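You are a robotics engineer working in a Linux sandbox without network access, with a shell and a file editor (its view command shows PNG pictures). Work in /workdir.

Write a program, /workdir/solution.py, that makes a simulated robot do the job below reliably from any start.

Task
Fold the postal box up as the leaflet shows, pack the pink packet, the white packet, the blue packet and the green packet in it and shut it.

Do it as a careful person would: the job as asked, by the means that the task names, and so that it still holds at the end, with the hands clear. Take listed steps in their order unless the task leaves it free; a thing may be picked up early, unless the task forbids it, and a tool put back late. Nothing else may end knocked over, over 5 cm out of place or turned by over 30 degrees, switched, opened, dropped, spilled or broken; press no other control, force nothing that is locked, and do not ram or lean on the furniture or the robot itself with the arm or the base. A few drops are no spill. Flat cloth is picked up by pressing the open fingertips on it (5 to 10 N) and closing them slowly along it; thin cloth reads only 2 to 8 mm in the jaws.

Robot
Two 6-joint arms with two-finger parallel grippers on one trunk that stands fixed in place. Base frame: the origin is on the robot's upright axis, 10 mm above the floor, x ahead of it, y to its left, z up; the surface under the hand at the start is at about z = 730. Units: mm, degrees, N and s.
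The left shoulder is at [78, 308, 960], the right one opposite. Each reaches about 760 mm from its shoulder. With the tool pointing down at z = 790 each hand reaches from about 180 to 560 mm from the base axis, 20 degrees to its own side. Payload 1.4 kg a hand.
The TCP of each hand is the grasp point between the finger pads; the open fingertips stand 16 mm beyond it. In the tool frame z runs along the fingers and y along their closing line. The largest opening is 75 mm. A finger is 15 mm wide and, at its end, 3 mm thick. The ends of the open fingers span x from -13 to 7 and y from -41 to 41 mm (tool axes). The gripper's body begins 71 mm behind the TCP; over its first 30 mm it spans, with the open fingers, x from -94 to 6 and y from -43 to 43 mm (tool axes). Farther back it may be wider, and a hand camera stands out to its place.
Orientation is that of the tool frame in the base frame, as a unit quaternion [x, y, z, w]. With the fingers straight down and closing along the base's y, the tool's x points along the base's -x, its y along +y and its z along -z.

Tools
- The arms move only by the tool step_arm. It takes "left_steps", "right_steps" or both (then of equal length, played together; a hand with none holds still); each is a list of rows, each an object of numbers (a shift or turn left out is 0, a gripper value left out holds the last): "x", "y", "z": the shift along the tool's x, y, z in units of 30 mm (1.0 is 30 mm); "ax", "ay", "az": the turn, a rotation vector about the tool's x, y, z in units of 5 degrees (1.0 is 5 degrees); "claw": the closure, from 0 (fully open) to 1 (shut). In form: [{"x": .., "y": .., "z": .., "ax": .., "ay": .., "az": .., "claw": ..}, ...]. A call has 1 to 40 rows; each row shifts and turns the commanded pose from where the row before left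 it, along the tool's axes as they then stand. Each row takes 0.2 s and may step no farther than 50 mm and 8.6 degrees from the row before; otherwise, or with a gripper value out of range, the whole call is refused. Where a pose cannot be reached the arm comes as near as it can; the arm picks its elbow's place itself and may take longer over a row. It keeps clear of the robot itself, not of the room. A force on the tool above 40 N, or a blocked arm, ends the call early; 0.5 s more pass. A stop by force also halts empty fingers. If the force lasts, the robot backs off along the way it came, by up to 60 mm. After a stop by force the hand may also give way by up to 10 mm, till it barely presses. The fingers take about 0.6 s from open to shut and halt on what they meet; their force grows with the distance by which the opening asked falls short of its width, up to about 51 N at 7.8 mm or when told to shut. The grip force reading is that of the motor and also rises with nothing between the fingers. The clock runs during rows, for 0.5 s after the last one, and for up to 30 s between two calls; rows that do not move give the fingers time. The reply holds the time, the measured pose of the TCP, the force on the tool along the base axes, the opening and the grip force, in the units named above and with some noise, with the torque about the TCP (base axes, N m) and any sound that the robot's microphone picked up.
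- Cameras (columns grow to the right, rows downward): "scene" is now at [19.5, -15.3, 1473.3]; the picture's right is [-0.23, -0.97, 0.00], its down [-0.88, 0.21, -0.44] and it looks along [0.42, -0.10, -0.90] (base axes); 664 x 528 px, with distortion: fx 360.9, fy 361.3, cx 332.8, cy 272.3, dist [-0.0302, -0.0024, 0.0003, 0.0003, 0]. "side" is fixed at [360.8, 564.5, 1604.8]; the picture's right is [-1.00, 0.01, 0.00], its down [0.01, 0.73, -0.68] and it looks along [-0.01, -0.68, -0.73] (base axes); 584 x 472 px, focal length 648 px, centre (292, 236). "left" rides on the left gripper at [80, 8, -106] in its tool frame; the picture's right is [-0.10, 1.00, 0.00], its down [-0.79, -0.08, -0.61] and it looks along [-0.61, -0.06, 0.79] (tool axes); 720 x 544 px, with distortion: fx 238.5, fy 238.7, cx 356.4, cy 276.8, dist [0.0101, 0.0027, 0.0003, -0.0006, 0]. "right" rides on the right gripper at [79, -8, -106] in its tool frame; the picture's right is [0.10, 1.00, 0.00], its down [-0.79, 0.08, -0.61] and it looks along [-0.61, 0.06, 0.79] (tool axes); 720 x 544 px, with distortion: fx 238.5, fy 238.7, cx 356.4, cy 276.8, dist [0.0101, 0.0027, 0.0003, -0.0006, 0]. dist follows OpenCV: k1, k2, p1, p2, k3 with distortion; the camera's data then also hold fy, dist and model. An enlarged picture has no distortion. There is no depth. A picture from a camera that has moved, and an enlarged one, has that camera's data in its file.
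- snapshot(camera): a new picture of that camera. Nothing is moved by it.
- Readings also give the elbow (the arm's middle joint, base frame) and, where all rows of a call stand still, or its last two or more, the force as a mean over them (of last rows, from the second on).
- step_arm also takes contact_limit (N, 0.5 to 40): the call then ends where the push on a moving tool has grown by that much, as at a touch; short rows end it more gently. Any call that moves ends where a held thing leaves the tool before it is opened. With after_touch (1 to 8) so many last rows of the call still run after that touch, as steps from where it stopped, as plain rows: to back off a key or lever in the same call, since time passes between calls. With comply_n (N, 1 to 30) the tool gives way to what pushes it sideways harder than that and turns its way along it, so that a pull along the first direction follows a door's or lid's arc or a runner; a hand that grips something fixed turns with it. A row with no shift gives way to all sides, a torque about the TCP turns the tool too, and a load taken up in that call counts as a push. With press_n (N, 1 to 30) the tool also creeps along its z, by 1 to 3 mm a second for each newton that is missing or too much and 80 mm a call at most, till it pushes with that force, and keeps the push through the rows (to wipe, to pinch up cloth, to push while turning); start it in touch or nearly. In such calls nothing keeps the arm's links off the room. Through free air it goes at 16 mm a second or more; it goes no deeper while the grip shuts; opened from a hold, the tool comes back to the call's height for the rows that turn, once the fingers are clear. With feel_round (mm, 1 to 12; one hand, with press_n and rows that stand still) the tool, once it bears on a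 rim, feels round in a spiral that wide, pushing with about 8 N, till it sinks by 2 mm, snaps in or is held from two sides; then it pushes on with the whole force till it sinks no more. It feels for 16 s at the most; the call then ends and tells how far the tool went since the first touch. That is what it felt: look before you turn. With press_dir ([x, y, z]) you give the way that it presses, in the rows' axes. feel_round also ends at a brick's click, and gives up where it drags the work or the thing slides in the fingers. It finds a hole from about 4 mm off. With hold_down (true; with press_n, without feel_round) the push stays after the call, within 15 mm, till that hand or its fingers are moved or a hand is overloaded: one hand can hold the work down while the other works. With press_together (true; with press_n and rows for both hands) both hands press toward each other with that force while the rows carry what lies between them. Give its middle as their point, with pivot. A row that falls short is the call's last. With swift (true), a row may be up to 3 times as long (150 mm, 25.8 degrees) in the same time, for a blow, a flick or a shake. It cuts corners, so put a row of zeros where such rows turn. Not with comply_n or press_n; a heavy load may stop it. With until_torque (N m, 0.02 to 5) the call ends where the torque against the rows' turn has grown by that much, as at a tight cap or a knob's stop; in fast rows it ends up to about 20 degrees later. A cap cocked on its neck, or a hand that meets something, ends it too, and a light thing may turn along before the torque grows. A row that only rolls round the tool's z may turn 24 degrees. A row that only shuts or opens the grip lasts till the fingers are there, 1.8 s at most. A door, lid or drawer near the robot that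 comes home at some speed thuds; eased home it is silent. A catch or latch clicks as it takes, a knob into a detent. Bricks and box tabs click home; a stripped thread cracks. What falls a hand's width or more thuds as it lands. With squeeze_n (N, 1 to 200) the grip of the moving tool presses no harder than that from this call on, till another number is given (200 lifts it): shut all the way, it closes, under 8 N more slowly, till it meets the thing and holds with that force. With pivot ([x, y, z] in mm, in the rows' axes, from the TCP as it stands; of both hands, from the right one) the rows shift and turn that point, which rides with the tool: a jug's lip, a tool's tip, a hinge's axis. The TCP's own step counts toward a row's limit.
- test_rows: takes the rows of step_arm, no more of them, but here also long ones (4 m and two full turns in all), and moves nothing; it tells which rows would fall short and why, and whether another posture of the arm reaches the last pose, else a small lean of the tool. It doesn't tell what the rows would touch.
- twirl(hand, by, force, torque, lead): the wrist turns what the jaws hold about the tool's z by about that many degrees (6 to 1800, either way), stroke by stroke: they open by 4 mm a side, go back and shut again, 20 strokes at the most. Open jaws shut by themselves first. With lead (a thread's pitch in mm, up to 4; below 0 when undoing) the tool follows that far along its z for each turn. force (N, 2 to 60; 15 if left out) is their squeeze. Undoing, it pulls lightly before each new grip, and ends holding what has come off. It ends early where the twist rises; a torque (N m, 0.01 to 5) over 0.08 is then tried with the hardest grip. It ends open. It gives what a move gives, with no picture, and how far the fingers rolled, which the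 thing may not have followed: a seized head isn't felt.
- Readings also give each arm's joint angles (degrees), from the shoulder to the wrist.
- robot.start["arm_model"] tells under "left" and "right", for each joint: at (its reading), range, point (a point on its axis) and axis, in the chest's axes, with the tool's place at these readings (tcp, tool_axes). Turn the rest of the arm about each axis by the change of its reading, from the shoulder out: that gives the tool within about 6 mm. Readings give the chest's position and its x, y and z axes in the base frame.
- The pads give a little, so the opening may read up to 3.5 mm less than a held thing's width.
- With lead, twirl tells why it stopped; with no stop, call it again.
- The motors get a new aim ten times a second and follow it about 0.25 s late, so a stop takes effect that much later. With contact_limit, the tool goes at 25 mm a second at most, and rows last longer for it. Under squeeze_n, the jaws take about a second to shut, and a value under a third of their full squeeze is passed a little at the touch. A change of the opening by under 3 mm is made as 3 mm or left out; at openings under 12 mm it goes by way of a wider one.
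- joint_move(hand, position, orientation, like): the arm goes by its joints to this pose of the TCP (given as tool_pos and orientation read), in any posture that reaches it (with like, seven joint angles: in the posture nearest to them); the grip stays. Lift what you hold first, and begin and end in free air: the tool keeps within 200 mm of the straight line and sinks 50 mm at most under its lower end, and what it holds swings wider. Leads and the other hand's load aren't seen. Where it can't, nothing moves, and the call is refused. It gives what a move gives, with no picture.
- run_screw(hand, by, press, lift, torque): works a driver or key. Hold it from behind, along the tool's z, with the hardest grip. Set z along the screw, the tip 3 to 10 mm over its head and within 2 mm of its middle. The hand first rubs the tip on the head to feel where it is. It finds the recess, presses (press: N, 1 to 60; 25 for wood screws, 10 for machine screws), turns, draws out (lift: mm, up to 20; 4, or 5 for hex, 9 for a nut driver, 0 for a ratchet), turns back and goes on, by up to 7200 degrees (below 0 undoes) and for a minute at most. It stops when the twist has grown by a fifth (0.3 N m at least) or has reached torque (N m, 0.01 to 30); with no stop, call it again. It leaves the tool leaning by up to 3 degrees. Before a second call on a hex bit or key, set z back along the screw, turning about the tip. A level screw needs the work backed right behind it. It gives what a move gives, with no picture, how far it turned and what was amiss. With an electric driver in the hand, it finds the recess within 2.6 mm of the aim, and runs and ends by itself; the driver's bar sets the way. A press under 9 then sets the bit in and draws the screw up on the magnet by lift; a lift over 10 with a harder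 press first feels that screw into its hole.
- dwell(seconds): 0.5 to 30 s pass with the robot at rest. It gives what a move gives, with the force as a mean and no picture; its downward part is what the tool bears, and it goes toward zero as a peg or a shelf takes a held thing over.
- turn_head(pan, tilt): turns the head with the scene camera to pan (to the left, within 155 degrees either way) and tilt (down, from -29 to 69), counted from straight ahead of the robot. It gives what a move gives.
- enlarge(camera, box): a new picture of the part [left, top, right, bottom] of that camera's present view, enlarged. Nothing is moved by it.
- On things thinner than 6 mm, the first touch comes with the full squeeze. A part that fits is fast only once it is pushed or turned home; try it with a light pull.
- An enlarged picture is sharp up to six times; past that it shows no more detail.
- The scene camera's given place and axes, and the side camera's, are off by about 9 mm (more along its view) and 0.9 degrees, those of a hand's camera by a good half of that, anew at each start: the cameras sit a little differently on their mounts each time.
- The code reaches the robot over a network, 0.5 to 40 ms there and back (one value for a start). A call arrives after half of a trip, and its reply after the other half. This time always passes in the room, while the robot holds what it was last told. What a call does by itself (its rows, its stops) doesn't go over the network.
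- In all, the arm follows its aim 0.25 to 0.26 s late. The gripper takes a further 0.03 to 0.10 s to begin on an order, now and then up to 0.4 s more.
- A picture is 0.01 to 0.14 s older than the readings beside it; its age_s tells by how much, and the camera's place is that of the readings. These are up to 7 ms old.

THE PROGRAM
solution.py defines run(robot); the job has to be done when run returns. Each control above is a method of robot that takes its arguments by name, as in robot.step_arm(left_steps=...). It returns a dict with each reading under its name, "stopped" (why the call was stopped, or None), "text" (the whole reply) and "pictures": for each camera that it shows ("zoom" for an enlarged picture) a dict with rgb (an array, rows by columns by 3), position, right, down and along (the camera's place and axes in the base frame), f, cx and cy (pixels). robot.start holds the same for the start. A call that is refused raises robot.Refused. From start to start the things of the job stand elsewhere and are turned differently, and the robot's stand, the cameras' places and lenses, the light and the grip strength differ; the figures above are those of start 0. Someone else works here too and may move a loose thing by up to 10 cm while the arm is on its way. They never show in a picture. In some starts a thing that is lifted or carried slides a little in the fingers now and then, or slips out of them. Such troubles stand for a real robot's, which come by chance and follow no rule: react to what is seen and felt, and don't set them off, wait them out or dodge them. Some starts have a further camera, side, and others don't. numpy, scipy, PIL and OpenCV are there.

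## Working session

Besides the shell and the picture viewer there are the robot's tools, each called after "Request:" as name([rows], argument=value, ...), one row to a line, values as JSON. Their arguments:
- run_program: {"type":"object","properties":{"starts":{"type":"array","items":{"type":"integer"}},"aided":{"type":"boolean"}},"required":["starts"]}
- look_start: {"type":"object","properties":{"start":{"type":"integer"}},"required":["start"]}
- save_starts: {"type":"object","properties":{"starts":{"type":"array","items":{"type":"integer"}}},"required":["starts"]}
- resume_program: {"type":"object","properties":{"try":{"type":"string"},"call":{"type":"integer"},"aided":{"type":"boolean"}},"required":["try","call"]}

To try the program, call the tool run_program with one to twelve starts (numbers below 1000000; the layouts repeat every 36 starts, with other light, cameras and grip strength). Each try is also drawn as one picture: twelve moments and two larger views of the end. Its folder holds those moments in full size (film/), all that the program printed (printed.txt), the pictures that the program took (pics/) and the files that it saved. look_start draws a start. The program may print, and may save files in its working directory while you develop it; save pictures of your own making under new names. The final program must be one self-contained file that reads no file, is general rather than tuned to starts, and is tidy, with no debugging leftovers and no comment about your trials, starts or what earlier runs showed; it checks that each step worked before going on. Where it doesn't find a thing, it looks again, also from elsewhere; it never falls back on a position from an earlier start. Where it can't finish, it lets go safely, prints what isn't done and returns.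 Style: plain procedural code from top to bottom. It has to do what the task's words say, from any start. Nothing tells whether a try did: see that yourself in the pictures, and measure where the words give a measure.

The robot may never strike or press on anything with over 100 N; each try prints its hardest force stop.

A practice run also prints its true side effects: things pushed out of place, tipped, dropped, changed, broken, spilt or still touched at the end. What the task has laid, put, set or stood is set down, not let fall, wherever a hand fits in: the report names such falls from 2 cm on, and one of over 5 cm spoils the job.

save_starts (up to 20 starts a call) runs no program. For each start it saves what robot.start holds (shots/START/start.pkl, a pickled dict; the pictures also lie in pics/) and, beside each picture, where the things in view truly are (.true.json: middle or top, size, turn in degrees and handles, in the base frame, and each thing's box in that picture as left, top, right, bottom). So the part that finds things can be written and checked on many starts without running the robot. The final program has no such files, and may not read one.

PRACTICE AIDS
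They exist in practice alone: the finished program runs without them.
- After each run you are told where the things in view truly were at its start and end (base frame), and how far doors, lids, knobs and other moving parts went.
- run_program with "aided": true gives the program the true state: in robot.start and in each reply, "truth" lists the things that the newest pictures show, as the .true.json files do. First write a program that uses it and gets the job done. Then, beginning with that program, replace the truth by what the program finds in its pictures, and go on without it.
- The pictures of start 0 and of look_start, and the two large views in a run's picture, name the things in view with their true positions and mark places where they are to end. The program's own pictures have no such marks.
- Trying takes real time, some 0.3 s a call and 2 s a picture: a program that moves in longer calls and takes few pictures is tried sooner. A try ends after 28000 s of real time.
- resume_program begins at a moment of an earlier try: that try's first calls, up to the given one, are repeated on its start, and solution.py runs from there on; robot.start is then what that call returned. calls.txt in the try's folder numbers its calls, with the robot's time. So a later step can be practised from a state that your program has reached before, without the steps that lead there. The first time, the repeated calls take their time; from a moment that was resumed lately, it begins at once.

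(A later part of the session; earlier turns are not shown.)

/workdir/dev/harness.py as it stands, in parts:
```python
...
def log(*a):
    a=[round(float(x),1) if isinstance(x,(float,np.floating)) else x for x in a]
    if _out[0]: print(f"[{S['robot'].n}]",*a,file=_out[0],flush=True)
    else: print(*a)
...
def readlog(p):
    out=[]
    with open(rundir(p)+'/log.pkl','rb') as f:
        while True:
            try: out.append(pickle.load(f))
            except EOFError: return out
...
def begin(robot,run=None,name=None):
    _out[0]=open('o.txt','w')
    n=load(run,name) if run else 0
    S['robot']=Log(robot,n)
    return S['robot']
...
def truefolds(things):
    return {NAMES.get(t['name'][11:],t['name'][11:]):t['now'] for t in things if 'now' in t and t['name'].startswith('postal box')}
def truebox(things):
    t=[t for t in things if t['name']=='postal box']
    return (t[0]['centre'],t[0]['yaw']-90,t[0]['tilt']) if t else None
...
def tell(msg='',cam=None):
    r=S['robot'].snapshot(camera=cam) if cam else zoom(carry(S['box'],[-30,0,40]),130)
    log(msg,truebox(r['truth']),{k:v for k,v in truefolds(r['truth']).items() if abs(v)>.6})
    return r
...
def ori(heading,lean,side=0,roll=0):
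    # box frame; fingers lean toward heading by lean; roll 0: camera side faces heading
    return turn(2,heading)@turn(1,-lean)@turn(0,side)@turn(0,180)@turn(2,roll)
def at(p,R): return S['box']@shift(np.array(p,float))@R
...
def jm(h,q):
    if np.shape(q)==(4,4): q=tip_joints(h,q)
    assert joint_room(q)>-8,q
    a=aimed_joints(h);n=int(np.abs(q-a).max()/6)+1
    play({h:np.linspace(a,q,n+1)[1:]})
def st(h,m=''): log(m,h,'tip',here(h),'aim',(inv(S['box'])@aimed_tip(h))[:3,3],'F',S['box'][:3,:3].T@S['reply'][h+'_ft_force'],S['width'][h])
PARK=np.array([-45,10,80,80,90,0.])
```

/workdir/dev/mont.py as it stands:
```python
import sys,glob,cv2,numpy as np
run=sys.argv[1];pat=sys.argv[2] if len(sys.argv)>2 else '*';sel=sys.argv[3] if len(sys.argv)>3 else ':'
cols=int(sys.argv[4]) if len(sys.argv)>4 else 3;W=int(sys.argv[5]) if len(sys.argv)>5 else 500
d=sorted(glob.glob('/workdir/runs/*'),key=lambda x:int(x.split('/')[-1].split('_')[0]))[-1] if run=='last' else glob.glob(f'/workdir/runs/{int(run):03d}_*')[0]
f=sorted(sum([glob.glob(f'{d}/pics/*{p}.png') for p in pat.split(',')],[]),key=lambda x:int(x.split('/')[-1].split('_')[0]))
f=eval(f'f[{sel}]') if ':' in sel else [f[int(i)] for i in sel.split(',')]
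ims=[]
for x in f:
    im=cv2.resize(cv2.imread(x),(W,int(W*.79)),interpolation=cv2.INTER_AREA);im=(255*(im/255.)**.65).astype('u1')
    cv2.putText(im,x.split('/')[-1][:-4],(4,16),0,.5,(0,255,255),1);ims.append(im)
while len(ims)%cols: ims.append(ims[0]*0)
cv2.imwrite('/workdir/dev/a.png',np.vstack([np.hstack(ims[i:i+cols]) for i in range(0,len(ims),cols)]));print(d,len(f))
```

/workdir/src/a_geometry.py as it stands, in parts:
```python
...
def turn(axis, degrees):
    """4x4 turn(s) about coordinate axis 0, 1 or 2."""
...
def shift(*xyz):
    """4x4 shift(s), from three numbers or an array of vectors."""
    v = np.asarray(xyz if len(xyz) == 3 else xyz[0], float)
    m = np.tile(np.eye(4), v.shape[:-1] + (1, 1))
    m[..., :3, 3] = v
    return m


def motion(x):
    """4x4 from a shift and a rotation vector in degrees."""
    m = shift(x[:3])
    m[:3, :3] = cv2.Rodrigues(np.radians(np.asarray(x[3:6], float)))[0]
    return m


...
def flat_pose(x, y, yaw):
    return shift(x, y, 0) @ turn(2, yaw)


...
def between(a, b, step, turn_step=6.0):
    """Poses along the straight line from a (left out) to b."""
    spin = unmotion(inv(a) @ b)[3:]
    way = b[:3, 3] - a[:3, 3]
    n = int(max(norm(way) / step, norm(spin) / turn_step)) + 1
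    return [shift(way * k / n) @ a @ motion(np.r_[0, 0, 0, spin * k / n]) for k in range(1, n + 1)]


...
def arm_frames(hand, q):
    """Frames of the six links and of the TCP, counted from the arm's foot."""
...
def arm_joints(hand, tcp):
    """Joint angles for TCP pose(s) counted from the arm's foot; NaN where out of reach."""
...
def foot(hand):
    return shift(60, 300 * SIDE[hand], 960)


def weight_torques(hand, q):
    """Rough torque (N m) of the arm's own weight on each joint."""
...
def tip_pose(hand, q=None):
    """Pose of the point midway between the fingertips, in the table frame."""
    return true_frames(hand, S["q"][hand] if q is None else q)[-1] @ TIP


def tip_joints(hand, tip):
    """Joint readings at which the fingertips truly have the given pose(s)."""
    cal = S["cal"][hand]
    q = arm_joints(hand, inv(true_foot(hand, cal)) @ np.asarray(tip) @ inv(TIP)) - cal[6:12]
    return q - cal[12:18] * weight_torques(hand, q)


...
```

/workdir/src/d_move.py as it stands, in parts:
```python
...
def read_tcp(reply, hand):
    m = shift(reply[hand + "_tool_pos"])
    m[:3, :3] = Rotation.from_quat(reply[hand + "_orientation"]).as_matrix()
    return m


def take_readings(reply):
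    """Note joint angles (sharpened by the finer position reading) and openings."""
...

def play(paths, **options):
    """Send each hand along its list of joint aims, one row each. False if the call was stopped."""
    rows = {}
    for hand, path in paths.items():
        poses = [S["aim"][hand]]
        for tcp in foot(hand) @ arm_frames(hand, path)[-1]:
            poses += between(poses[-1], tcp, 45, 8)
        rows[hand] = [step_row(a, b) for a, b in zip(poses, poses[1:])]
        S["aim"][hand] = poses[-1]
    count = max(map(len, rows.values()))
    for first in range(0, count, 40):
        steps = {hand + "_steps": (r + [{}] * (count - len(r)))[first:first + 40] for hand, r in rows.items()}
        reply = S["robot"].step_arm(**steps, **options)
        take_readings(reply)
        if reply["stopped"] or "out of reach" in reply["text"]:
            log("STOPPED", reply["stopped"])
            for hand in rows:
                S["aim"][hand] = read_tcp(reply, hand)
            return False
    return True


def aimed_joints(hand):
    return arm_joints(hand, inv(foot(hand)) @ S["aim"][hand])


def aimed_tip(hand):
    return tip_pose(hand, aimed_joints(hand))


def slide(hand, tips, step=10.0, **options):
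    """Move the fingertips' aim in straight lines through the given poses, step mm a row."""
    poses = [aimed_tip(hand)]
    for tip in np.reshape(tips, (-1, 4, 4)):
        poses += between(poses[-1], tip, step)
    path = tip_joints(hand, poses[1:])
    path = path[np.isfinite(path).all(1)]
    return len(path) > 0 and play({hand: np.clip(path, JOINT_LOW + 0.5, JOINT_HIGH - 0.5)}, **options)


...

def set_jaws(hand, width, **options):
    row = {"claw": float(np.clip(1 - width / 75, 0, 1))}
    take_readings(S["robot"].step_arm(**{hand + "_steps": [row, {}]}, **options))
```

Request:
resume_program(try="007_start25", call=69, aided=true)

```text
start 25: the program ran to its end; ended at 181 s after 45 calls; force stops 1, the hardest at 40 N; side effects: post box is still touched; picture: runs/009_start25/film.png
truly, at the start (base frame, mm): postal box middle [399.0, -1.0, 736.0], turned 151.0 degrees; packet middle [579.0, 335.0, 748.0], turned -2.0 degrees; postal box inside top [398.0, -2.0, 738.0], turned 151.0 degrees; packet middle [517.0, 255.0, 744.0], turned 3.0 degrees; packet middle [587.0, 162.0, 745.0], turned -153.0 degrees; packet middle [694.0, 255.0, 749.0], turned -61.0 degrees; postal box back wall middle [344.0, -103.0, 736.0], turned to -0.0 degrees (shut 90.0, open 0.0); postal box right back ear middle [229.0, -40.0, 736.0], turned to 0.0 degrees (shut 90.0, open 0.0); postal box lid middle [291.0, -200.0, 736.0], turned to 0.0 degrees (shut 90.0, open 0.0); postal box right side middle [284.0, 61.0, 736.0], turned to 0.0 degrees (shut 90.0, open 0.0); postal box right lid wing middle [183.0, -145.0, 736.0], turned to 0.0 degrees (shut 90.0, open 0.0); postal box left back ear middle [459.0, -164.0, 736.0], turned to 0.0 degrees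 (shut 90.0, open 0.0); postal box left side middle [514.0, -63.0, 736.0], turned to 0.0 degrees (shut 90.0, open 0.0); postal box right front ear middle [340.0, 165.0, 736.0], turned to -0.0 degrees (shut 90.0, open 0.0); postal box left lid wing middle [395.0, -260.0, 736.0], turned to 0.0 degrees (shut 90.0, open 0.0); postal box front wall middle [454.0, 101.0, 736.0], turned to -0.0 degrees (shut 90.0, open 0.0)
truly, at the end (base frame, mm): postal box middle [415.0, -10.0, 736.0], turned 149.0 degrees; packet middle [579.0, 335.0, 748.0], turned -2.0 degrees; postal box inside top [414.0, -12.0, 738.0], turned 149.0 degrees; packet middle [517.0, 255.0, 744.0], turned 3.0 degrees; packet middle [587.0, 162.0, 745.0], turned -153.0 degrees; packet middle [694.0, 255.0, 749.0], turned -61.0 degrees; postal box back wall middle [356.0, -110.0, 736.0], turned to -0.0 degrees (shut 90.0, open 0.0); postal box right front ear middle [363.0, 157.0, 736.0], turned to 0.0 degrees (shut 90.0, open 0.0); postal box right side middle [303.0, 56.0, 736.0], turned to -0.0 degrees (shut 90.0, open 0.0); postal box right back ear middle [244.0, -43.0, 736.0], turned to 0.0 degrees (shut 90.0, open 0.0); postal box left side middle [527.0, -77.0, 736.0], turned to 0.0 degrees (shut 90.0, open 0.0); postal box left back ear middle [468.0, -176.0, 736.0], turned to 0.0 degrees (shut 90.0, open 0.0); postal box front wall middle [474.0, 89.0, 736.0], turned to 0.0 degrees (shut 90.0, open 0.0); postal box lid middle [300.0, -205.0, 736.0], turned to 0.0 degrees (shut 90.0, open 0.0); postal box wall top middle [488.0, 113.0, 736.0], turned to 0.0 degrees (shut 90.0, open 0.0); postal box left front ear middle [587.0, 24.0, 736.0], turned to 0.0 degrees (shut 90.0, open 0.0)
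truly, parts that move: postal box back wall turns from 90 (shut) to 0 (open) degrees: -0 at the start, -0 to -0 on the way, -0 at the end; postal box right back ear turns from 90 (shut) to 0 (open) degrees: 0 at the start, 0 to 0 on the way, 0 at the end; postal box lid turns from 90 (shut) to 0 (open) degrees: 0 at the start, 0 to 0 on the way, 0 at the end; postal box right side turns from 90 (shut) to 0 (open) degrees: 0 at the start, 0 to 0 on the way, -0 at the end; postal box right lid wing turns from 90 (shut) to 0 (open) degrees: 0 at the start, 0 to 0 on the way, 0 at the end; postal box left back ear turns from 90 (shut) to 0 (open) degrees: 0 at the start, 0 to 0 on the way, 0 at the end; postal box left side turns from 90 (shut) to 0 (open) degrees: 0 at the start, 0 to 0 on the way, 0 at the end; postal box right front ear turns from 90 (shut) to 0 (open) degrees: -0 at the start, -0 to -0 on the way, 0 at the end
```

```bash
cd /workdir; dev/o; python3 dev/mont.py last left 0:6 3 500
```

```text
/workdir/runs/009_start25
[72] hold right tip [-33.9  -6.9   4.1] aim [-30.2   0.1 -18.1] F [-4.4  1.  12.8] 69.9
[72] TEST 20 90 [ 24.5  18.9 153.5 -10.   87.5  85.1]
[74] STOPPED stopped in row 6 (left hand): the force on the tool passed its limit at 40 N (the readings are from after the stop); the commanded pose is now the measured one
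[74] down left tip [ 70.2 160.8   0.4] aim [ 70.2 160.8   0.4] F [-1.  -1.   0.3] 0.0
[75] in left tip [ 69.2 160.5  -1.6] aim [ 70. 135.  -4.] F [ 2.7 13.5 24.1] 0.4
[76] up left tip [ 68.8 145.3  11.1] aim [ 70. 135.  18.] F [ 1.4  1.8 -1.8] 0.0
[77]  ([402.0, 1.0, 736.0], 61.0, 0) {}
[79] after ([402.0, 1.0, 736.0], 61.0, 0) {}
[79] TEST 0 90 [ 25.3  26.7 131.7  24.2  88.7  85.6]
[81] down left tip [ 69.6 171.1  -1.9] aim [ 70. 168.  -6.] F [ 0.9  0.8 11.5] 0.0
[82] in left tip [ 68.4 169.6  -1.5] aim [ 70. 135.  -4.] F [0.5 6.9 8.9] 0.0
[83] up left tip [ 69.2 144.9   9.6] aim [ 70. 135.  18.] F [ 1.3  0.8 -3.9] 0.0
[84]  ([404.0, 0.0, 736.0], 61.0, 0) {}
[86] after ([404.0, 0.0, 736.0], 61.0, 0) {}
[86] TEST -15 90 [ 25.7  37.7 114.   46.1  89.4  86. ]
[88] down left tip [ 70.6 170.   -0.7] aim [ 70. 168.  -6.] F [-0.8  1.   5.9] 0.0
[89] in left tip [ 69.6 156.8  -0.4] aim [ 70. 135.  -4.] F [0.5 4.9 2.9] 0.0
[90] up left tip [ 69.1 144.3   8.4] aim [ 70. 135.  18.] F [-0.  -0.4 -2.3] 0.0
[91]  ([407.0, -3.0, 736.0], 61.0, 0) {}
[93] after ([407.0, -3.0, 736.0], 61.0, 0) {}
[93] TEST 15 180 [ 34.3  22.8 137.4   7.3  90.3   4.6]
[95] down left tip [ 68.  169.   -0.1] aim [ 70. 168.  -6.] F [ 0.7  2.8 13.8] 0.0
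[96] in left tip [ 69.3 167.3  -0.7] aim [ 70. 135.  -4.] F [ 0.3  6.7 12.1] 0.0
[97] up left tip [ 68.1 145.1  10.4] aim [ 70. 135.  18.] F [-1.3  0.2 -1.7] 0.0
[98]  ([407.0, -3.0, 736.0], 61.0, 0) {}
[100] after ([407.0, -3.0, 736.0], 61.0, 0) {}
[100] TEST 0 180 [ 33.4  33.  119.8  29.7  88.7   3.7]
[102] down left tip [ 70.1 168.6  -1.6] aim [ 70. 168.  -6.] F [-0.4  0.3  6.6] 0.0
[103] in left tip [ 70.3 164.9  -1. ] aim [ 70. 135.  -4.] F [-1.4  6.   3.6] 0.0
[104] up left tip [ 70.  144.9   9. ] aim [ 70. 135.  18.] F [-1.  -0.7 -2.6] 0.0
[105]  ([410.0, -4.0, 736.0], 60.0, 0) {}
[107] after ([410.0, -4.0, 736.0], 60.0, 0) {}
[107] TEST 30 90 [ 23.9  21.8 163.  -32.7  86.7  85. ]
[109] TEXT left hand out of reach, approached as far as the arm can: row 4 (row 4: the arm would meet the robot's body; short by 5.0 mm and 0.0 degrees)
[109] STOPPED None
[109] down left tip [ 70.5 170.6  15.5] aim [ 70.5 170.6  15.5] F [-0.5  0.1  2.3] 0.0
[110] in left tip [ 70.1 136.3  -0.9] aim [ 70. 135.  -4.] F [0.8 2.7 5.3] 0.0
[111] up left tip [ 69.5 138.   14.3] aim [ 70. 135.  18.] F [ 1.8 -0.8 -4.9] 0.0
[112]  ([415.0, -10.0, 736.0], 59.0, 0) {}
[113] TEXT left hand out of reach, approached as far as the arm can: row 5 (row 5: the arm would meet the robot's body; short by 5.0 mm and 0.0 degrees)
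[113] STOPPED None
[114] after ([415.0, -10.0, 736.0], 59.0, 0) {}
/workdir/runs/009_start25 6
```

View /workdir/dev/a.png

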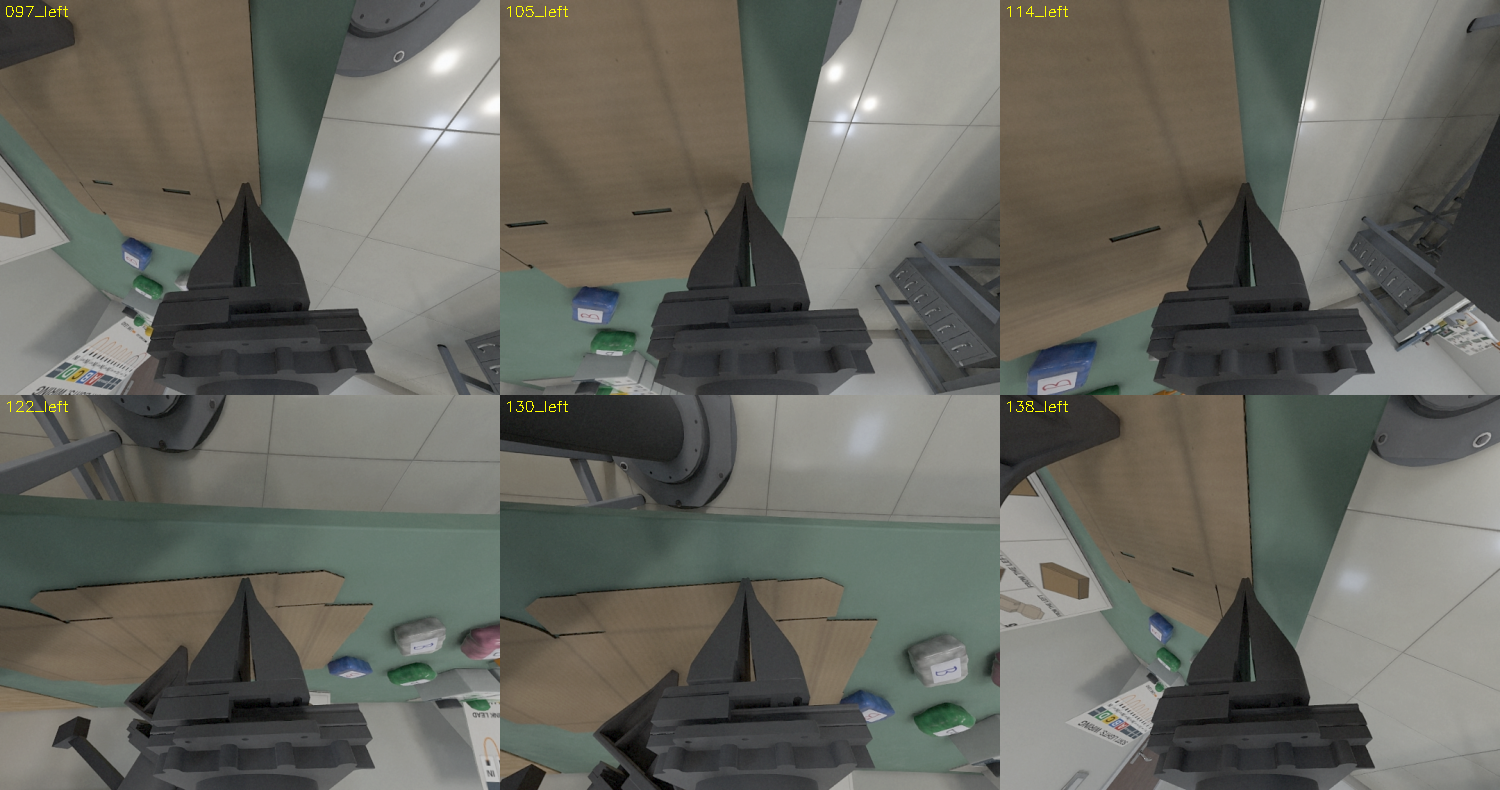

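```bash
cd /workdir/dev; cat > t.py <<'E'
exec(open('harness.py').read())
np.set_printoptions(precision=2)
def jac(h,q):
    f=arm_frames(h,q+np.vstack([np.zeros(6),.01*np.eye(6)]))[-1]
    return np.array([np.r_[(x[:3,3]-f[0][:3,3])/1e3,Rotation.from_matrix(x[:3,:3]@f[0][:3,:3].T).as_rotvec()] for x in f[1:]]).T/np.radians(.01)
D={h:[] for h in SIDE}
for L in ([(0,)+x for x in readlog(6)],readlog(7),readlog(7)[:70]+readlog(9)[1:]):
    r=L[0][3];S.update(q={},width={});take_readings(r);aim={h:read_tcp(r,h) for h in SIDE}
    for n,name,k,r in L[1:]:
        if name!='step_arm': continue
        q0=dict(S['q']);take_readings(r)
        for h in SIDE:
            if h+'_steps' not in k: continue
            for w in k[h+'_steps']: aim[h]=aim[h]@motion(np.array([w.get(a,0) for a in('x','y','z','ax','ay','az')])*[30,30,30,5,5,5])
            if r['stopped'] or 'out of reach' in r['text']: aim[h]=read_tcp(r,h);continue
            q=S['q'][h];e=q-arm_joints(h,inv(foot(h))@aim[h])
            D[h].append(np.r_[e,jac(h,q).T@np.r_[r[h+'_ft_force'],r[h+'_ft_torque']],q-q0[h],weight_torques(h,q),n])
for h in SIDE:
    d=np.array(D[h]);d=d[(d[:,-1]<57)|(h=='left')]
    for j in range(6):
        f=least_squares(lambda x:d[:,j]*x[0]+x[1]-d[:,6+j],[1,0],loss='soft_l1',f_scale=.1)
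        m=(np.abs(d[:,12+j])>4)&(d[:,-1]<70);lag=-d[m,j]*np.sign(d[m,12+j])
        print(h,j,'K Nm/deg',f.x,'Nm/rad',round(f.x[0]*57.3),'res',f.fun.std().round(2),'lag+',np.percentile(lag[d[m,12+j]>0],[10,50,90]),'lag-',np.percentile(lag[d[m,12+j]<0],[10,50,90]))
for x in np.array(D['left'])[-42:-20]: print(int(x[-1]),x[:6],x[6:12],x[12:18].round(1))
E
python3 t.py
```

```text
left 0 K Nm/deg [ 0.39 -0.11] Nm/rad 22 res 0.39 lag+ [0.04 0.19 0.25] lag- [-0.08  0.25  0.61]
left 1 K Nm/deg [ 0.61 -0.32] Nm/rad 35 res 0.94 lag+ [0.32 0.65 1.02] lag- [0.52 0.74 1.13]
left 2 K Nm/deg [1.18 0.22] Nm/rad 67 res 0.93 lag+ [0.18 0.56 0.93] lag- [-0.4   0.54  1.14]
left 3 K Nm/deg [0.3  0.06] Nm/rad 17 res 0.84 lag+ [-0.14  0.19  0.69] lag- [-0.23  0.53  0.79]
left 4 K Nm/deg [0.04 0.04] Nm/rad 2 res 0.15 lag+ [0.24 0.41 0.75] lag- [0.46 0.69 0.97]
left 5 K Nm/deg [ 0.1  -0.02] Nm/rad 6 res 0.1 lag+ [0.18 0.34 0.7 ] lag- [0.34 0.48 0.76]
right 0 K Nm/deg [0.15 0.1 ] Nm/rad 9 res 0.55 lag+ [0.05 0.14 0.37] lag- [-0.02  0.19  0.4 ]
right 1 K Nm/deg [-0.29  0.15] Nm/rad -17 res 0.67 lag+ [0.42 0.85 1.18] lag- [-0.03  0.7   1.31]
right 2 K Nm/deg [ 1.39 -0.1 ] Nm/rad 80 res 1.24 lag+ [-0.37  0.43  0.88] lag- [0.33 0.82 1.76]
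right 3 K Nm/deg [-0.77  0.11] Nm/rad -44 res 1.08 lag+ [0.25 0.79 1.14] lag- [-0.39  0.35  0.72]
right 4 K Nm/deg [-0.07 -0.02] Nm/rad -4 res 0.16 lag+ [0.2  0.27 0.63] lag- [0.24 0.37 0.69]
right 5 K Nm/deg [0.05 0.  ] Nm/rad 3 res 0.16 lag+ [-0.16  0.4   0.64] lag- [0.41 0.5  0.73]
84 [-0.11 -0.53 -0.16  0.99  0.19  0.3 ] [-0.15 -1.65 -0.95 -0.12  0.    0.04] [-0.1 -0.1  0.   0.1 -0.  -0.1]
85 [-0.11  1.05  0.23 -0.97  0.2   0.32] [ 0.16  0.2  -0.44 -0.46 -0.06  0.02] [-0.  -0.1  0.   0.1  0.  -0. ]
1 [-0.08  0.83  0.54 -0.18  0.59 -0.7 ] [ 0.    0.77  0.83  0.12  0.09 -0.07] [-37.6 -10.2  -6.9   7.8   0.1   7.5]
2 [-0.11  0.54  0.52 -0.11  0.51 -0.6 ] [ 0.15  0.71  0.81  0.14 -0.01 -0.03] [-0.  -0.3 -0.   0.1 -0.1  0.1]
8 [-0.1  -0.95  0.85  0.11  0.69 -0.28] [-0.17  0.46  1.46  1.15  0.27 -0.16] [82.7 29.7 -5.6 -3.  -6.3  6.4]
11 [-0.23 -0.23 -0.4   0.51 -0.99  0.37] [-1.12  0.25  1.77  1.75  0.22  0.05] [ 30.8  13.8 -16.4 -19.1  35.3 -16.3]
14 [ 0.25  0.57 -0.48  0.62  0.57 -0.5 ] [-0.91 -0.44 -2.04 -1.18  0.32 -0.  ] [-51.3 -55.6  75.5 -31.5 -62.4  35.6]
17 [-0.23 -0.85  0.85 -0.42 -0.24 -0.21] [ 1.22  1.09  2.8   2.24  0.05 -0.47] [  4.7  48.7 -74.2  50.5  11.   21.4]
20 [-0.19 -0.9  -0.14  0.14  0.72  0.37] [0.04 0.6  1.55 1.36 0.12 0.17] [ 20.4   3.3   1.1  -5.3  -4.9 -66.5]
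23 [-0.06 -0.57 -0.5   0.79 -0.41  0.58] [-0.53  0.45  1.47  1.33  0.12  0.25] [  3.    3.4  -1.7 -26.8  30.3 -37.2]
26 [-0.11  1.4  -0.81  0.12 -0.43 -0.51] [-0.26  0.34  0.12 -0.12 -0.01 -0.  ] [ 11.9  -1.1  -0.4  29.7  22.1 119. ]
29 [0.17 0.7  0.11 0.03 0.97 0.6 ] [-0.18 -0.43 -1.36 -0.99  0.01  0.04] [-48.8 -16.2  21.8 -22.6 -52.3 -80. ]
32 [-0.23  0.79 -0.31  0.29  0.01  0.27] [-0.86 -0.61 -1.75 -1.14  0.21 -0.1 ] [ 11.7  -8.1  19.9  -1.3  -0.6 -78.7]
35 [ 0.33  0.52 -0.78  0.55 -0.1  -0.46] [-0.3  -0.33 -1.12 -0.61 -0.03  0.05] [-21.7 -37.4  39.1 -12.4   2.  141.5]
38 [ 0.61 -0.43  0.28 -0.19 -0.31  0.9 ] [ 0.16  0.86  2.37  1.55 -0.18  0.13] [-42.8  18.5 -59.3  41.8  25.  -43.7]
73 [ 0.28  0.7  -0.93  0.36  0.15  0.05] [ 0.18 -0.61 -1.   -0.43 -0.15  0.06] [ 69.1  -4.2  69.7 -72.4  -2.1  84.2]
75 [-0.7  -2.89  1.6   5.69 -0.91 -0.58] [-0.53 -3.46  2.1   1.68 -0.4  -0.24] [-0.3  1.5 -5.4  9.1 -0.9 -0.3]
76 [-0.31  0.88  0.79  0.09 -0.75 -0.66] [-0.27  0.8   1.07  0.47  0.24 -0.16] [ 0.4 -2.  -1.3  0.7  0.1 -0.1]
78 [ 0.06  0.4   0.53  0.56 -0.38 -0.15] [-0.07  0.62  0.68  0.18  0.13  0.  ] [ -0.5 -17.7   9.2   8.4   0.1  -0.3]
80 [-0.19 -0.3   1.   -0.1  -0.36 -0.34] [ 0.27  0.6   1.3   0.63 -0.07 -0.21] [  0.9  15.7 -25.1  28.6   1.4   0.6]
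81 [-0.21 -0.86  0.08  1.34 -0.41 -0.3 ] [-0.29 -2.81 -1.25  0.25 -0.22  0.01] [  0.    9.8   1.9 -11.9  -0.    0.1]
82 [-0.28 -0.82  1.47  5.95 -0.42 -0.6 ] [-0.03 -0.87  1.9   1.91 -0.15 -0.24] [ 0.2  4.2 -7.3  9.1 -0.   0. ]
```

```bash
cd /workdir; python3 - <<'E'
s=open('src/d_move.py').read()
i=s.index('def slide(');j=s.index('def set_jaws')
s=s[:i]+'''# The joints are springs with friction: N m per degree, and degrees that each trails its aim.
STIFFNESS = np.array([1.4, 1.4, 1.4, 0.175, 0.175, 0.175])
TRAIL = np.array([0.25, 0.8, 0.7, 0.45, 0.5, 0.45])


def force_lead(hand, q, force):
    """How far the aims must lead joint angles q for the fingertips to push with force."""
    places = tip_pose(hand, q[:, None] + np.vstack([np.zeros(6), 0.01 * np.eye(6)]))[..., :3, 3]
    levers = (places[:, 1:] - places[:, :1]) / np.radians(0.01) / 1000
    return (levers * np.reshape(force, (-1, 1, 3))).sum(-1) / STIFFNESS


def follow(hand, path, force=(0, 0, 0), **options):
    """Take the joints along path, making up for friction, with the fingertips pushing with force."""
    path = np.asarray(path)
    change = np.diff(np.vstack([S["want"][hand], path]), axis=0)
    change[0] = path[0] - S["q"][hand]
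    aims = path + TRAIL * np.tanh(change / 0.08) + force_lead(hand, path, force)
    S["want"][hand] = path[-1]
    done = play({hand: np.clip(aims, JOINT_LOW + 0.5, JOINT_HIGH - 0.5)}, **options)
    if not done:
        S["want"][hand] = S["q"][hand]
    return done


def slide(hand, tips, step=10.0, force=(0, 0, 0), **options):
    """Take the fingertips in straight lines through the given poses, step mm a row."""
    poses = [tip_pose(hand, S["want"][hand])]
    for tip in np.reshape(tips, (-1, 4, 4)):
        poses += between(poses[-1], tip, step, min(6.0, step))
    path = tip_joints(hand, poses[1:])
    path = path[np.isfinite(path).all(1)]
    return len(path) > 0 and follow(hand, path, force, **options)


'''+s[j:]
s=s.replace('def play(paths, **options):','def play(paths, jaws=None, **options):').replace('''        S["aim"][hand] = poses[-1]
    count''','''        S["aim"][hand] = poses[-1]
        if jaws is not None:
            widths = np.interp(np.linspace(0, 1, len(poses))[1:], np.linspace(0, 1, np.size(jaws)), np.ravel(jaws))
            for row, width in zip(rows[hand], widths):
                row["claw"] = float(np.clip(1 - width / 75, 0, 1))
    count''')
open('src/d_move.py','w').write(s)
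s=open('dev/harness.py').read()
s=s.replace("""    a=aimed_joints(h);n=int(np.abs(q-a).max()/6)+1
    play({h:np.linspace(a,q,n+1)[1:]})""","""    a=S['want'][h];n=int(np.abs(q-a).max()/6)+1
    follow(h,np.linspace(a,q,n+1)[1:])""").replace("'aim',(inv(S['box'])@aimed_tip(h))[:3,3]","'want',(inv(S['box'])@tip_pose(h,S['want'][h]))[:3,3],'dq',S['q'][h]-S['want'][h]").replace("S['width'][h])","S['width'][h],S['reply'][h+'_finger_force'])")
s+='''def bf(*f): return S['box'][:3,:3]@f
def sync(r):
    c,yaw,_=truebox(r['truth']);S['box']=flat_pose(c[0],c[1],yaw)
'''
open('dev/harness.py','w').write(s)
E
cat > solution.py <<'E'
exec(open('/workdir/dev/harness.py').read())
def run(robot):
    robot=begin(robot,7,'cal');S['want']=dict(S['q'])
    set_jaws('right',70)
    R=ori(0,25,0,180)
    jm('right',at((-10,-20,80),R));slide('right',at((-10,-20,10),R));st('right');slide('right',at((-10,-20,3),R),3);st('right');slide('right',at((-10,-20,3),R),3,(0,0,-15));st('right','hold')
    h='left'
    def flatten(r):
        sync(r)
        if truefolds(r['truth'])['right side']>1:
            R=ori(-90,0,0,180)
            jm(h,at((70,135,60),R));slide(h,at((70,145,3),R),5,(0,0,-4));slide(h,at((70,145,60),R));sync(tell('flattened'))
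    for lean,roll in ((15,90),(0,90),(-15,90),(10,180)):
        R=ori(-90,lean,0,roll)
        log('TEST',lean,roll)
        v=163 if roll==90 else 168
        jm(h,at((70,v,50),R));slide(h,at((70,v,8),R));st(h);slide(h,at((70,v,0),R),2);st(h,'down')
        slide(h,at((70,v-6,0),R),2,bf(0,-2,-.5));st(h,'in')
        slide(h,at((70,v-6,0),R),2,bf(0,-6,0));st(h,'in')
        slide(h,at((70,v-8,12),R),2,bf(0,-6,1));st(h,'up');tell(cam='left')
        slide(h,[at((70,185,20),R),at((70,185,60),R)]);flatten(tell('after'))
E
```

```text
(no output)
```

Request:
resume_program(try="007_start25", call=69, aided=true)

```text
start 25: the program ran to its end; ended at 164 s after 41 calls; force stops 0; side effects: post box is still touched; picture: runs/010_start25/film.png
truly, at the start (base frame, mm): postal box middle [399.0, -1.0, 736.0], turned 151.0 degrees; packet middle [579.0, 335.0, 748.0], turned -2.0 degrees; postal box inside top [398.0, -2.0, 738.0], turned 151.0 degrees; packet middle [517.0, 255.0, 744.0], turned 3.0 degrees; packet middle [587.0, 162.0, 745.0], turned -153.0 degrees; packet middle [694.0, 255.0, 749.0], turned -61.0 degrees; postal box back wall middle [344.0, -103.0, 736.0], turned to -0.0 degrees (shut 90.0, open 0.0); postal box right back ear middle [229.0, -40.0, 736.0], turned to 0.0 degrees (shut 90.0, open 0.0); postal box lid middle [291.0, -200.0, 736.0], turned to 0.0 degrees (shut 90.0, open 0.0); postal box right side middle [284.0, 61.0, 736.0], turned to 0.0 degrees (shut 90.0, open 0.0); postal box right lid wing middle [183.0, -145.0, 736.0], turned to 0.0 degrees (shut 90.0, open 0.0); postal box left back ear middle [459.0, -164.0, 736.0], turned to 0.0 degrees (shut 90.0, open 0.0); postal box left side middle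 [514.0, -63.0, 736.0], turned to 0.0 degrees (shut 90.0, open 0.0); postal box right front ear middle [340.0, 165.0, 736.0], turned to -0.0 degrees (shut 90.0, open 0.0); postal box left lid wing middle [395.0, -260.0, 736.0], turned to 0.0 degrees (shut 90.0, open 0.0); postal box front wall middle [454.0, 101.0, 736.0], turned to -0.0 degrees (shut 90.0, open 0.0)
truly, at the end (base frame, mm): postal box middle [401.0, -1.0, 736.0], turned 151.0 degrees; packet middle [579.0, 335.0, 748.0], turned -2.0 degrees; postal box inside top [400.0, -2.0, 738.0], turned 151.0 degrees; packet middle [517.0, 255.0, 744.0], turned 3.0 degrees; packet middle [587.0, 162.0, 745.0], turned -153.0 degrees; packet middle [694.0, 255.0, 749.0], turned -61.0 degrees; postal box back wall middle [345.0, -102.0, 736.0], turned to 0.0 degrees (shut 90.0, open 0.0); postal box right front ear middle [343.0, 165.0, 736.0], turned to 0.0 degrees (shut 90.0, open 0.0); postal box left side middle [515.0, -64.0, 736.0], turned to 0.0 degrees (shut 90.0, open 0.0); postal box right side middle [287.0, 62.0, 736.0], turned to 0.2 degrees (shut 90.0, open 0.0); postal box left back ear middle [460.0, -165.0, 736.0], turned to 0.0 degrees (shut 90.0, open 0.0); postal box front wall middle [457.0, 101.0, 736.0], turned to 0.0 degrees (shut 90.0, open 0.0); postal box right back ear middle [231.0, -39.0, 736.0], turned to 0.0 degrees (shut 90.0, open 0.0); postal box wall top middle [470.0, 125.0, 736.0], turned to -0.0 degrees (shut 90.0, open 0.0); postal box left front ear middle [572.0, 39.0, 736.0], turned to 0.0 degrees (shut 90.0, open 0.0); postal box lid middle [292.0, -199.0, 736.0], turned to -0.0 degrees (shut 90.0, open 0.0)
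truly, parts that move: postal box back wall turns from 90 (shut) to 0 (open) degrees: -0 at the start, -0 to -0 on the way, 0 at the end; postal box right back ear turns from 90 (shut) to 0 (open) degrees: 0 at the start, 0 to 0 on the way, 0 at the end; postal box lid turns from 90 (shut) to 0 (open) degrees: 0 at the start, 0 to 0 on the way, -0 at the end; postal box right side turns from 90 (shut) to 0 (open) degrees: 0 at the start, 0 to 1.1 on the way, 0.2 at the end; postal box right lid wing turns from 90 (shut) to 0 (open) degrees: 0 at the start, 0 to 0 on the way, 0 at the end; postal box left back ear turns from 90 (shut) to 0 (open) degrees: 0 at the start, 0 to 0 on the way, 0 at the end; postal box left side turns from 90 (shut) to 0 (open) degrees: 0 at the start, 0 to 0 on the way, 0 at the end; postal box right front ear turns from 90 (shut) to 0 (open) degrees: -0 at the start, -0 to -0 on the way, 0 at the end
```

```bash
cd /workdir; dev/o; python3 dev/mont.py last left 0:4 4 450
```

```text
/workdir/runs/010_start25
[72]  right tip [-23.9 -24.1   7.5] want [-10.2 -19.9   9.9] dq [-1.7 -1.3  3.4 -2.1 -0.6  1.8] F [ 0.6 -1.   3.1] 70.2 0.2
[73]  right tip [-23.5 -23.9   5.3] want [-10.2 -19.9   2.9] dq [-1.6 -2.   3.1 -1.1 -0.4  1.8] F [-2.4  1.1  5.1] 70.1 0.0
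[74] hold right tip [-25.6 -23.8   2.2] want [-10.2 -19.9   2.9] dq [-1.2 -1.3  2.5 -0.2  0.7  1.6] F [-1.4  0.9 18.9] 69.9 0.1
[74] TEST 15 90
[76]  left tip [ 67.4 167.7   6. ] want [ 70. 163.   8.] dq [ 0.4  0.1  0.5  0.  -0.1  0.2] F [0.9 1.7 3.3] 0.0 41.4
[77] down left tip [ 69.2 166.5  -1.2] want [ 70. 163.   0.] dq [ 0.1  0.   0.3  0.3 -0.   0. ] F [0.7 0.2 2.3] 0.0 41.0
[78] in left tip [ 70.1 140.9   5.1] want [ 70. 157.   0.] dq [ 0.2  0.1 -0.8 -2.3  0.   0.6] F [-0.5  3.6  1.1] 0.0 41.7
[79] in left tip [ 72.5 114.4  17.5] want [ 70. 157.   0.] dq [-0.1 -0.6 -0.9 -7.8 -0.1  1.1] F [-0.9 -0.2 -1.7] 0.0 41.6
[80] up left tip [72.9 95.8 41.1] want [ 70. 155.  12.] dq [ 0.  -1.2 -2.4 -8.7 -0.1  1.3] F [ 0.2 -1.5 -3.4] 0.0 41.8
[81]  ([400.0, 0.0, 736.0], 62.0, 0) {}
[83] after ([400.0, 0.0, 736.0], 62.0, 0) {}
[83] TEST 0 90
[85]  left tip [ 68.9 167.2   5.8] want [ 70. 163.   8.] dq [ 0.2  0.2  0.5 -0.1 -0.  -0.1] F [0.1 1.7 3. ] 0.0 41.9
[86] down left tip [ 69.4 167.8  -1.8] want [ 70. 163.   0.] dq [ 0.1  0.2  0.4  0.2 -0.   0.1] F [0.6 0.6 4.1] 0.0 41.4
[87] in left tip [ 70.  154.8   0. ] want [ 70. 157.   0.] dq [-0.   0.3 -0.5  0.2 -0.  -0.1] F [-0.4  4.   2.2] 0.0 41.8
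[88] in left tip [ 69.4 153.1   0.1] want [ 70. 157.   0.] dq [ 0.1 -0.   0.  -0.9 -0.1  0.2] F [1.7 3.5 0.2] 0.0 41.6
[89] up left tip [70.8 97.1 28.9] want [ 70. 155.  12.] dq [ 0.  -1.1 -2.2 -8.2 -0.1  1.3] F [-0.5 -0.8 -2.9] 0.0 41.4
[90]  ([400.0, -1.0, 736.0], 61.0, 0) {'right side': 0.8}
[92] after ([400.0, -1.0, 736.0], 61.0, 0) {'right side': 0.8}
[92] TEST -15 90
[94]  left tip [ 69.5 165.4   6.5] want [ 70. 163.   8.] dq [ 0.1  0.5 -0.1  0.4  0.1  0.1] F [ 1.6 -0.4  1.5] 0.0 42.2
[95] down left tip [ 69.7 163.7  -0.3] want [ 70. 163.   0.] dq [ 0.1 -0.1  0.2 -0.1  0.   0.1] F [ 1.4 -0.3  1.7] 0.0 41.6
[96] in left tip [ 69.8 157.1  -1.1] want [ 70. 157.   0.] dq [ 0.1  0.2  0.  -0.2  0.   0.3] F [0.6 6.6 1.5] 0.0 41.8
[97] in left tip [ 70.4 154.7  -0.6] want [ 70. 157.   0.] dq [-0.2  0.1 -0.1 -0.4 -0.2  0.1] F [-0.6  5.  -2.5] 0.0 41.5
[98] up left tip [ 72.6 101.5  19.1] want [ 70. 155.  12.] dq [-0.1 -1.1 -2.6 -6.8 -0.   0.9] F [-0.3 -0.1 -1.8] 0.0 41.3
[99]  ([401.0, -1.0, 736.0], 61.0, 0) {}
[101] after ([401.0, -1.0, 736.0], 61.0, 0) {}
[101] TEST 10 180
[103]  left tip [ 69.1 169.2   8.4] want [ 70. 168.   8.] dq [ 0.1  0.  -0.2  0.5 -0.   0.3] F [ 0.2 -2.4  1.1] 0.0 41.6
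[104] down left tip [ 69.7 170.4  -0.6] want [ 70. 168.   0.] dq [ 0.   0.2 -0.2  0.7 -0.   0.3] F [0.8 0.4 3.9] 0.0 42.5
[105] in left tip [ 69.2 159.9  -0.1] want [ 70. 162.   0.] dq [ 0.1  0.  -0.  -0.5  0.1  0.1] F [-0.5  6.4 -0.4] 0.0 41.1
[106] in left tip [ 69.4 158.9   0. ] want [ 70. 162.   0.] dq [ 0.1  0.2 -0.3 -0.3  0.1  0. ] F [-0.3  4.6 -0.9] 0.0 41.7
[107] up left tip [ 64.8 100.6  28.2] want [ 70. 160.  12.] dq [ 0.1 -0.8 -2.3 -8.7  0.5  0.2] F [ 0.5  0.9 -1.9] 0.0 41.3
[108]  ([401.0, -1.0, 736.0], 61.0, 0) {}
[110] after ([401.0, -1.0, 736.0], 61.0, 0) {}
/workdir/runs/010_start25 4
```

View /workdir/dev/a.png

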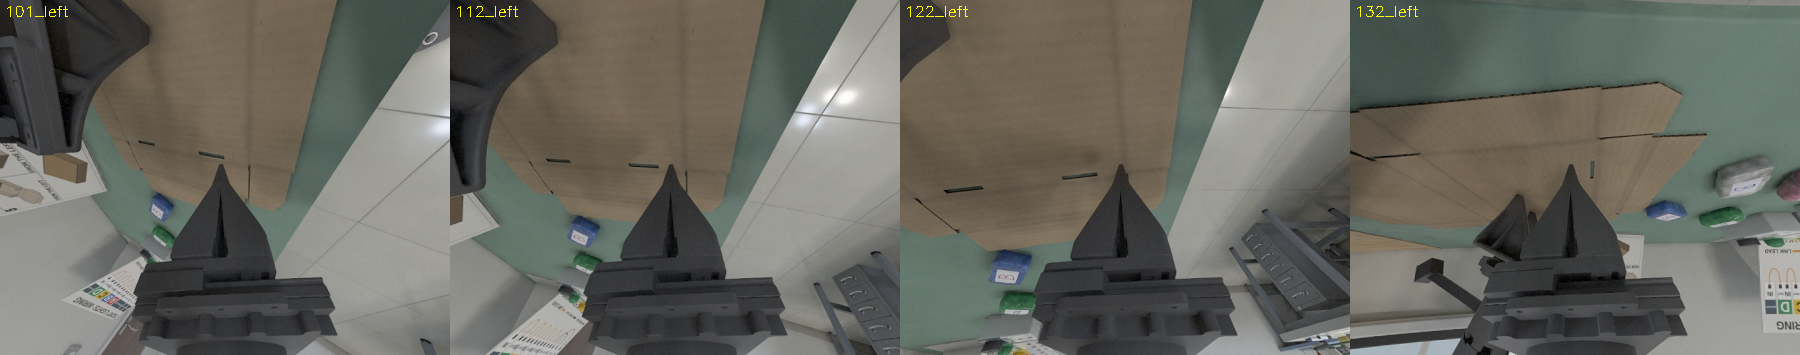

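```bash
cd /workdir; python3 - <<'E'
s=open('src/d_move.py').read()
s=s.replace('def force_lead(hand, q, force):','def force_lead(hand, q, force, finger=0.0):').replace('0.01 * np.eye(6)]))[..., :3, 3]\n    levers','0.01 * np.eye(6)]))[..., :3, :] @ [0, finger, 0, 1]\n    levers')
s=s.replace('def follow(hand, path, force=(0, 0, 0), **options):','def follow(hand, path, force=(0, 0, 0), finger=0.0, **options):').replace('force_lead(hand, path, force)','force_lead(hand, path, force, finger)')
open('src/d_move.py','w').write(s)
E
cat > solution.py <<'E'
exec(open('/workdir/dev/harness.py').read())
def run(robot):
    robot=begin(robot,7,'cal');S['want']=dict(S['q'])
    h='right';S['aim'][h]=read_tcp(S['reply'],h)
    def flatten(r):
        sync(r)
        if truefolds(r['truth'])['right side']>1:
            R=ori(0,25,0,180)
            slide(h,at((30,105,60),R));slide(h,at((30,110,3),R),5,(0,0,-8));slide(h,at((30,110,60),R));sync(tell('flattened'))
    for lean,close,press in ((20,8,12),(20,14,20),(35,10,20)):
        set_jaws(h,75)
        R=ori(0,lean,0,180) # tool y = +v
        log('TEST',lean,close,press,R[:3,1])
        def P(vb,w,phi,z=3): return S['box']@shift(30,vb,z)@turn(0,phi)@shift(0,w/2,0)@R
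        vb=84
        jm(h,P(vb,75,-3,50));slide(h,P(vb,75,-3,10));st(h);slide(h,P(vb,75,-3),2);st(h,'down')
        slide(h,P(vb,75,-3),2,(0,0,-press),finger=-30);st(h,'press');tell(cam=h)
        w=70.5-close
        slide(h,P(154.5-w,w,-3),2,(0,0,-press),finger=-w/2+3,jaws=[75,w]);st(h,'closed');tell(cam=h)
        for phi in (4,12):
            w-=3
            slide(h,P(154.5-w,w,phi),1.5,(0,0,-press),finger=-w/2,jaws=[w+3,w]);st(h,'up');tell(cam=h)
        slide(h,P(90,75,0,60),jaws=75);flatten(tell('after'))
E
```

```text
(no output)
```

Request:
resume_program(try="007_start25", call=69, aided=true)

```text
start 25: the program ran to its end; ended at 147 s after 42 calls; force stops 0; side effects: post box is still touched; picture: runs/011_start25/film.png
truly, at the start (base frame, mm): postal box middle [399.0, -1.0, 736.0], turned 151.0 degrees; packet middle [579.0, 335.0, 748.0], turned -2.0 degrees; postal box inside top [398.0, -2.0, 738.0], turned 151.0 degrees; packet middle [517.0, 255.0, 744.0], turned 3.0 degrees; packet middle [587.0, 162.0, 745.0], turned -153.0 degrees; packet middle [694.0, 255.0, 749.0], turned -61.0 degrees; postal box back wall middle [344.0, -103.0, 736.0], turned to -0.0 degrees (shut 90.0, open 0.0); postal box right back ear middle [229.0, -40.0, 736.0], turned to 0.0 degrees (shut 90.0, open 0.0); postal box lid middle [291.0, -200.0, 736.0], turned to 0.0 degrees (shut 90.0, open 0.0); postal box right side middle [284.0, 61.0, 736.0], turned to 0.0 degrees (shut 90.0, open 0.0); postal box right lid wing middle [183.0, -145.0, 736.0], turned to 0.0 degrees (shut 90.0, open 0.0); postal box left back ear middle [459.0, -164.0, 736.0], turned to 0.0 degrees (shut 90.0, open 0.0); postal box left side middle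 [514.0, -63.0, 736.0], turned to 0.0 degrees (shut 90.0, open 0.0); postal box right front ear middle [340.0, 165.0, 736.0], turned to -0.0 degrees (shut 90.0, open 0.0); postal box left lid wing middle [395.0, -260.0, 736.0], turned to 0.0 degrees (shut 90.0, open 0.0); postal box front wall middle [454.0, 101.0, 736.0], turned to -0.0 degrees (shut 90.0, open 0.0)
truly, at the end (base frame, mm): postal box middle [379.0, -16.0, 736.0], turned 155.0 degrees; packet middle [579.0, 335.0, 748.0], turned -2.0 degrees; postal box inside top [378.0, -17.0, 738.0], turned 155.0 degrees; packet middle [517.0, 255.0, 744.0], turned 3.0 degrees; packet middle [587.0, 162.0, 745.0], turned -153.0 degrees; packet middle [694.0, 255.0, 749.0], turned -61.0 degrees; postal box right side middle [261.0, 41.0, 736.0], turned to 0.0 degrees (shut 90.0, open 0.0); postal box right front ear middle [311.0, 147.0, 736.0], turned to 0.1 degrees (shut 90.0, open 0.0); postal box right back ear middle [212.0, -64.0, 736.0], turned to 0.1 degrees (shut 90.0, open 0.0); postal box front wall middle [429.0, 89.0, 736.0], turned to 0.0 degrees (shut 90.0, open 0.0); postal box back wall middle [329.0, -120.0, 736.0], turned to -0.0 degrees (shut 90.0, open 0.0); postal box wall top middle [440.0, 114.0, 736.0], turned to -0.0 degrees (shut 90.0, open 0.0); postal box inner wall middle [452.0, 138.0, 736.0], turned to -0.0 degrees (shut 90.0, open 0.0); postal box right lid wing middle [172.0, -171.0, 736.0], turned to 0.0 degrees (shut 90.0, open 0.0); postal box left side middle [497.0, -72.0, 736.0], turned to 0.0 degrees (shut 90.0, open 0.0); postal box lid middle [282.0, -220.0, 736.0], turned to 0.0 degrees (shut 90.0, open 0.0)
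truly, parts that move: postal box back wall turns from 90 (shut) to 0 (open) degrees: -0 at the start, -0 to -0 on the way, -0 at the end; postal box right back ear turns from 90 (shut) to 0 (open) degrees: 0 at the start, 0 to 0.1 on the way, 0.1 at the end; postal box lid turns from 90 (shut) to 0 (open) degrees: 0 at the start, 0 to 0 on the way, 0 at the end; postal box right side turns from 90 (shut) to 0 (open) degrees: 0 at the start, 0 to 13 on the way, 0 at the end; postal box right lid wing turns from 90 (shut) to 0 (open) degrees: 0 at the start, 0 to 0 on the way, 0 at the end; postal box left back ear turns from 90 (shut) to 0 (open) degrees: 0 at the start, 0 to 0 on the way, 0 at the end; postal box left side turns from 90 (shut) to 0 (open) degrees: 0 at the start, 0 to 0 on the way, 0 at the end; postal box right front ear turns from 90 (shut) to 0 (open) degrees: -0 at the start, -0 to 0.1 on the way, 0.1 at the end
```

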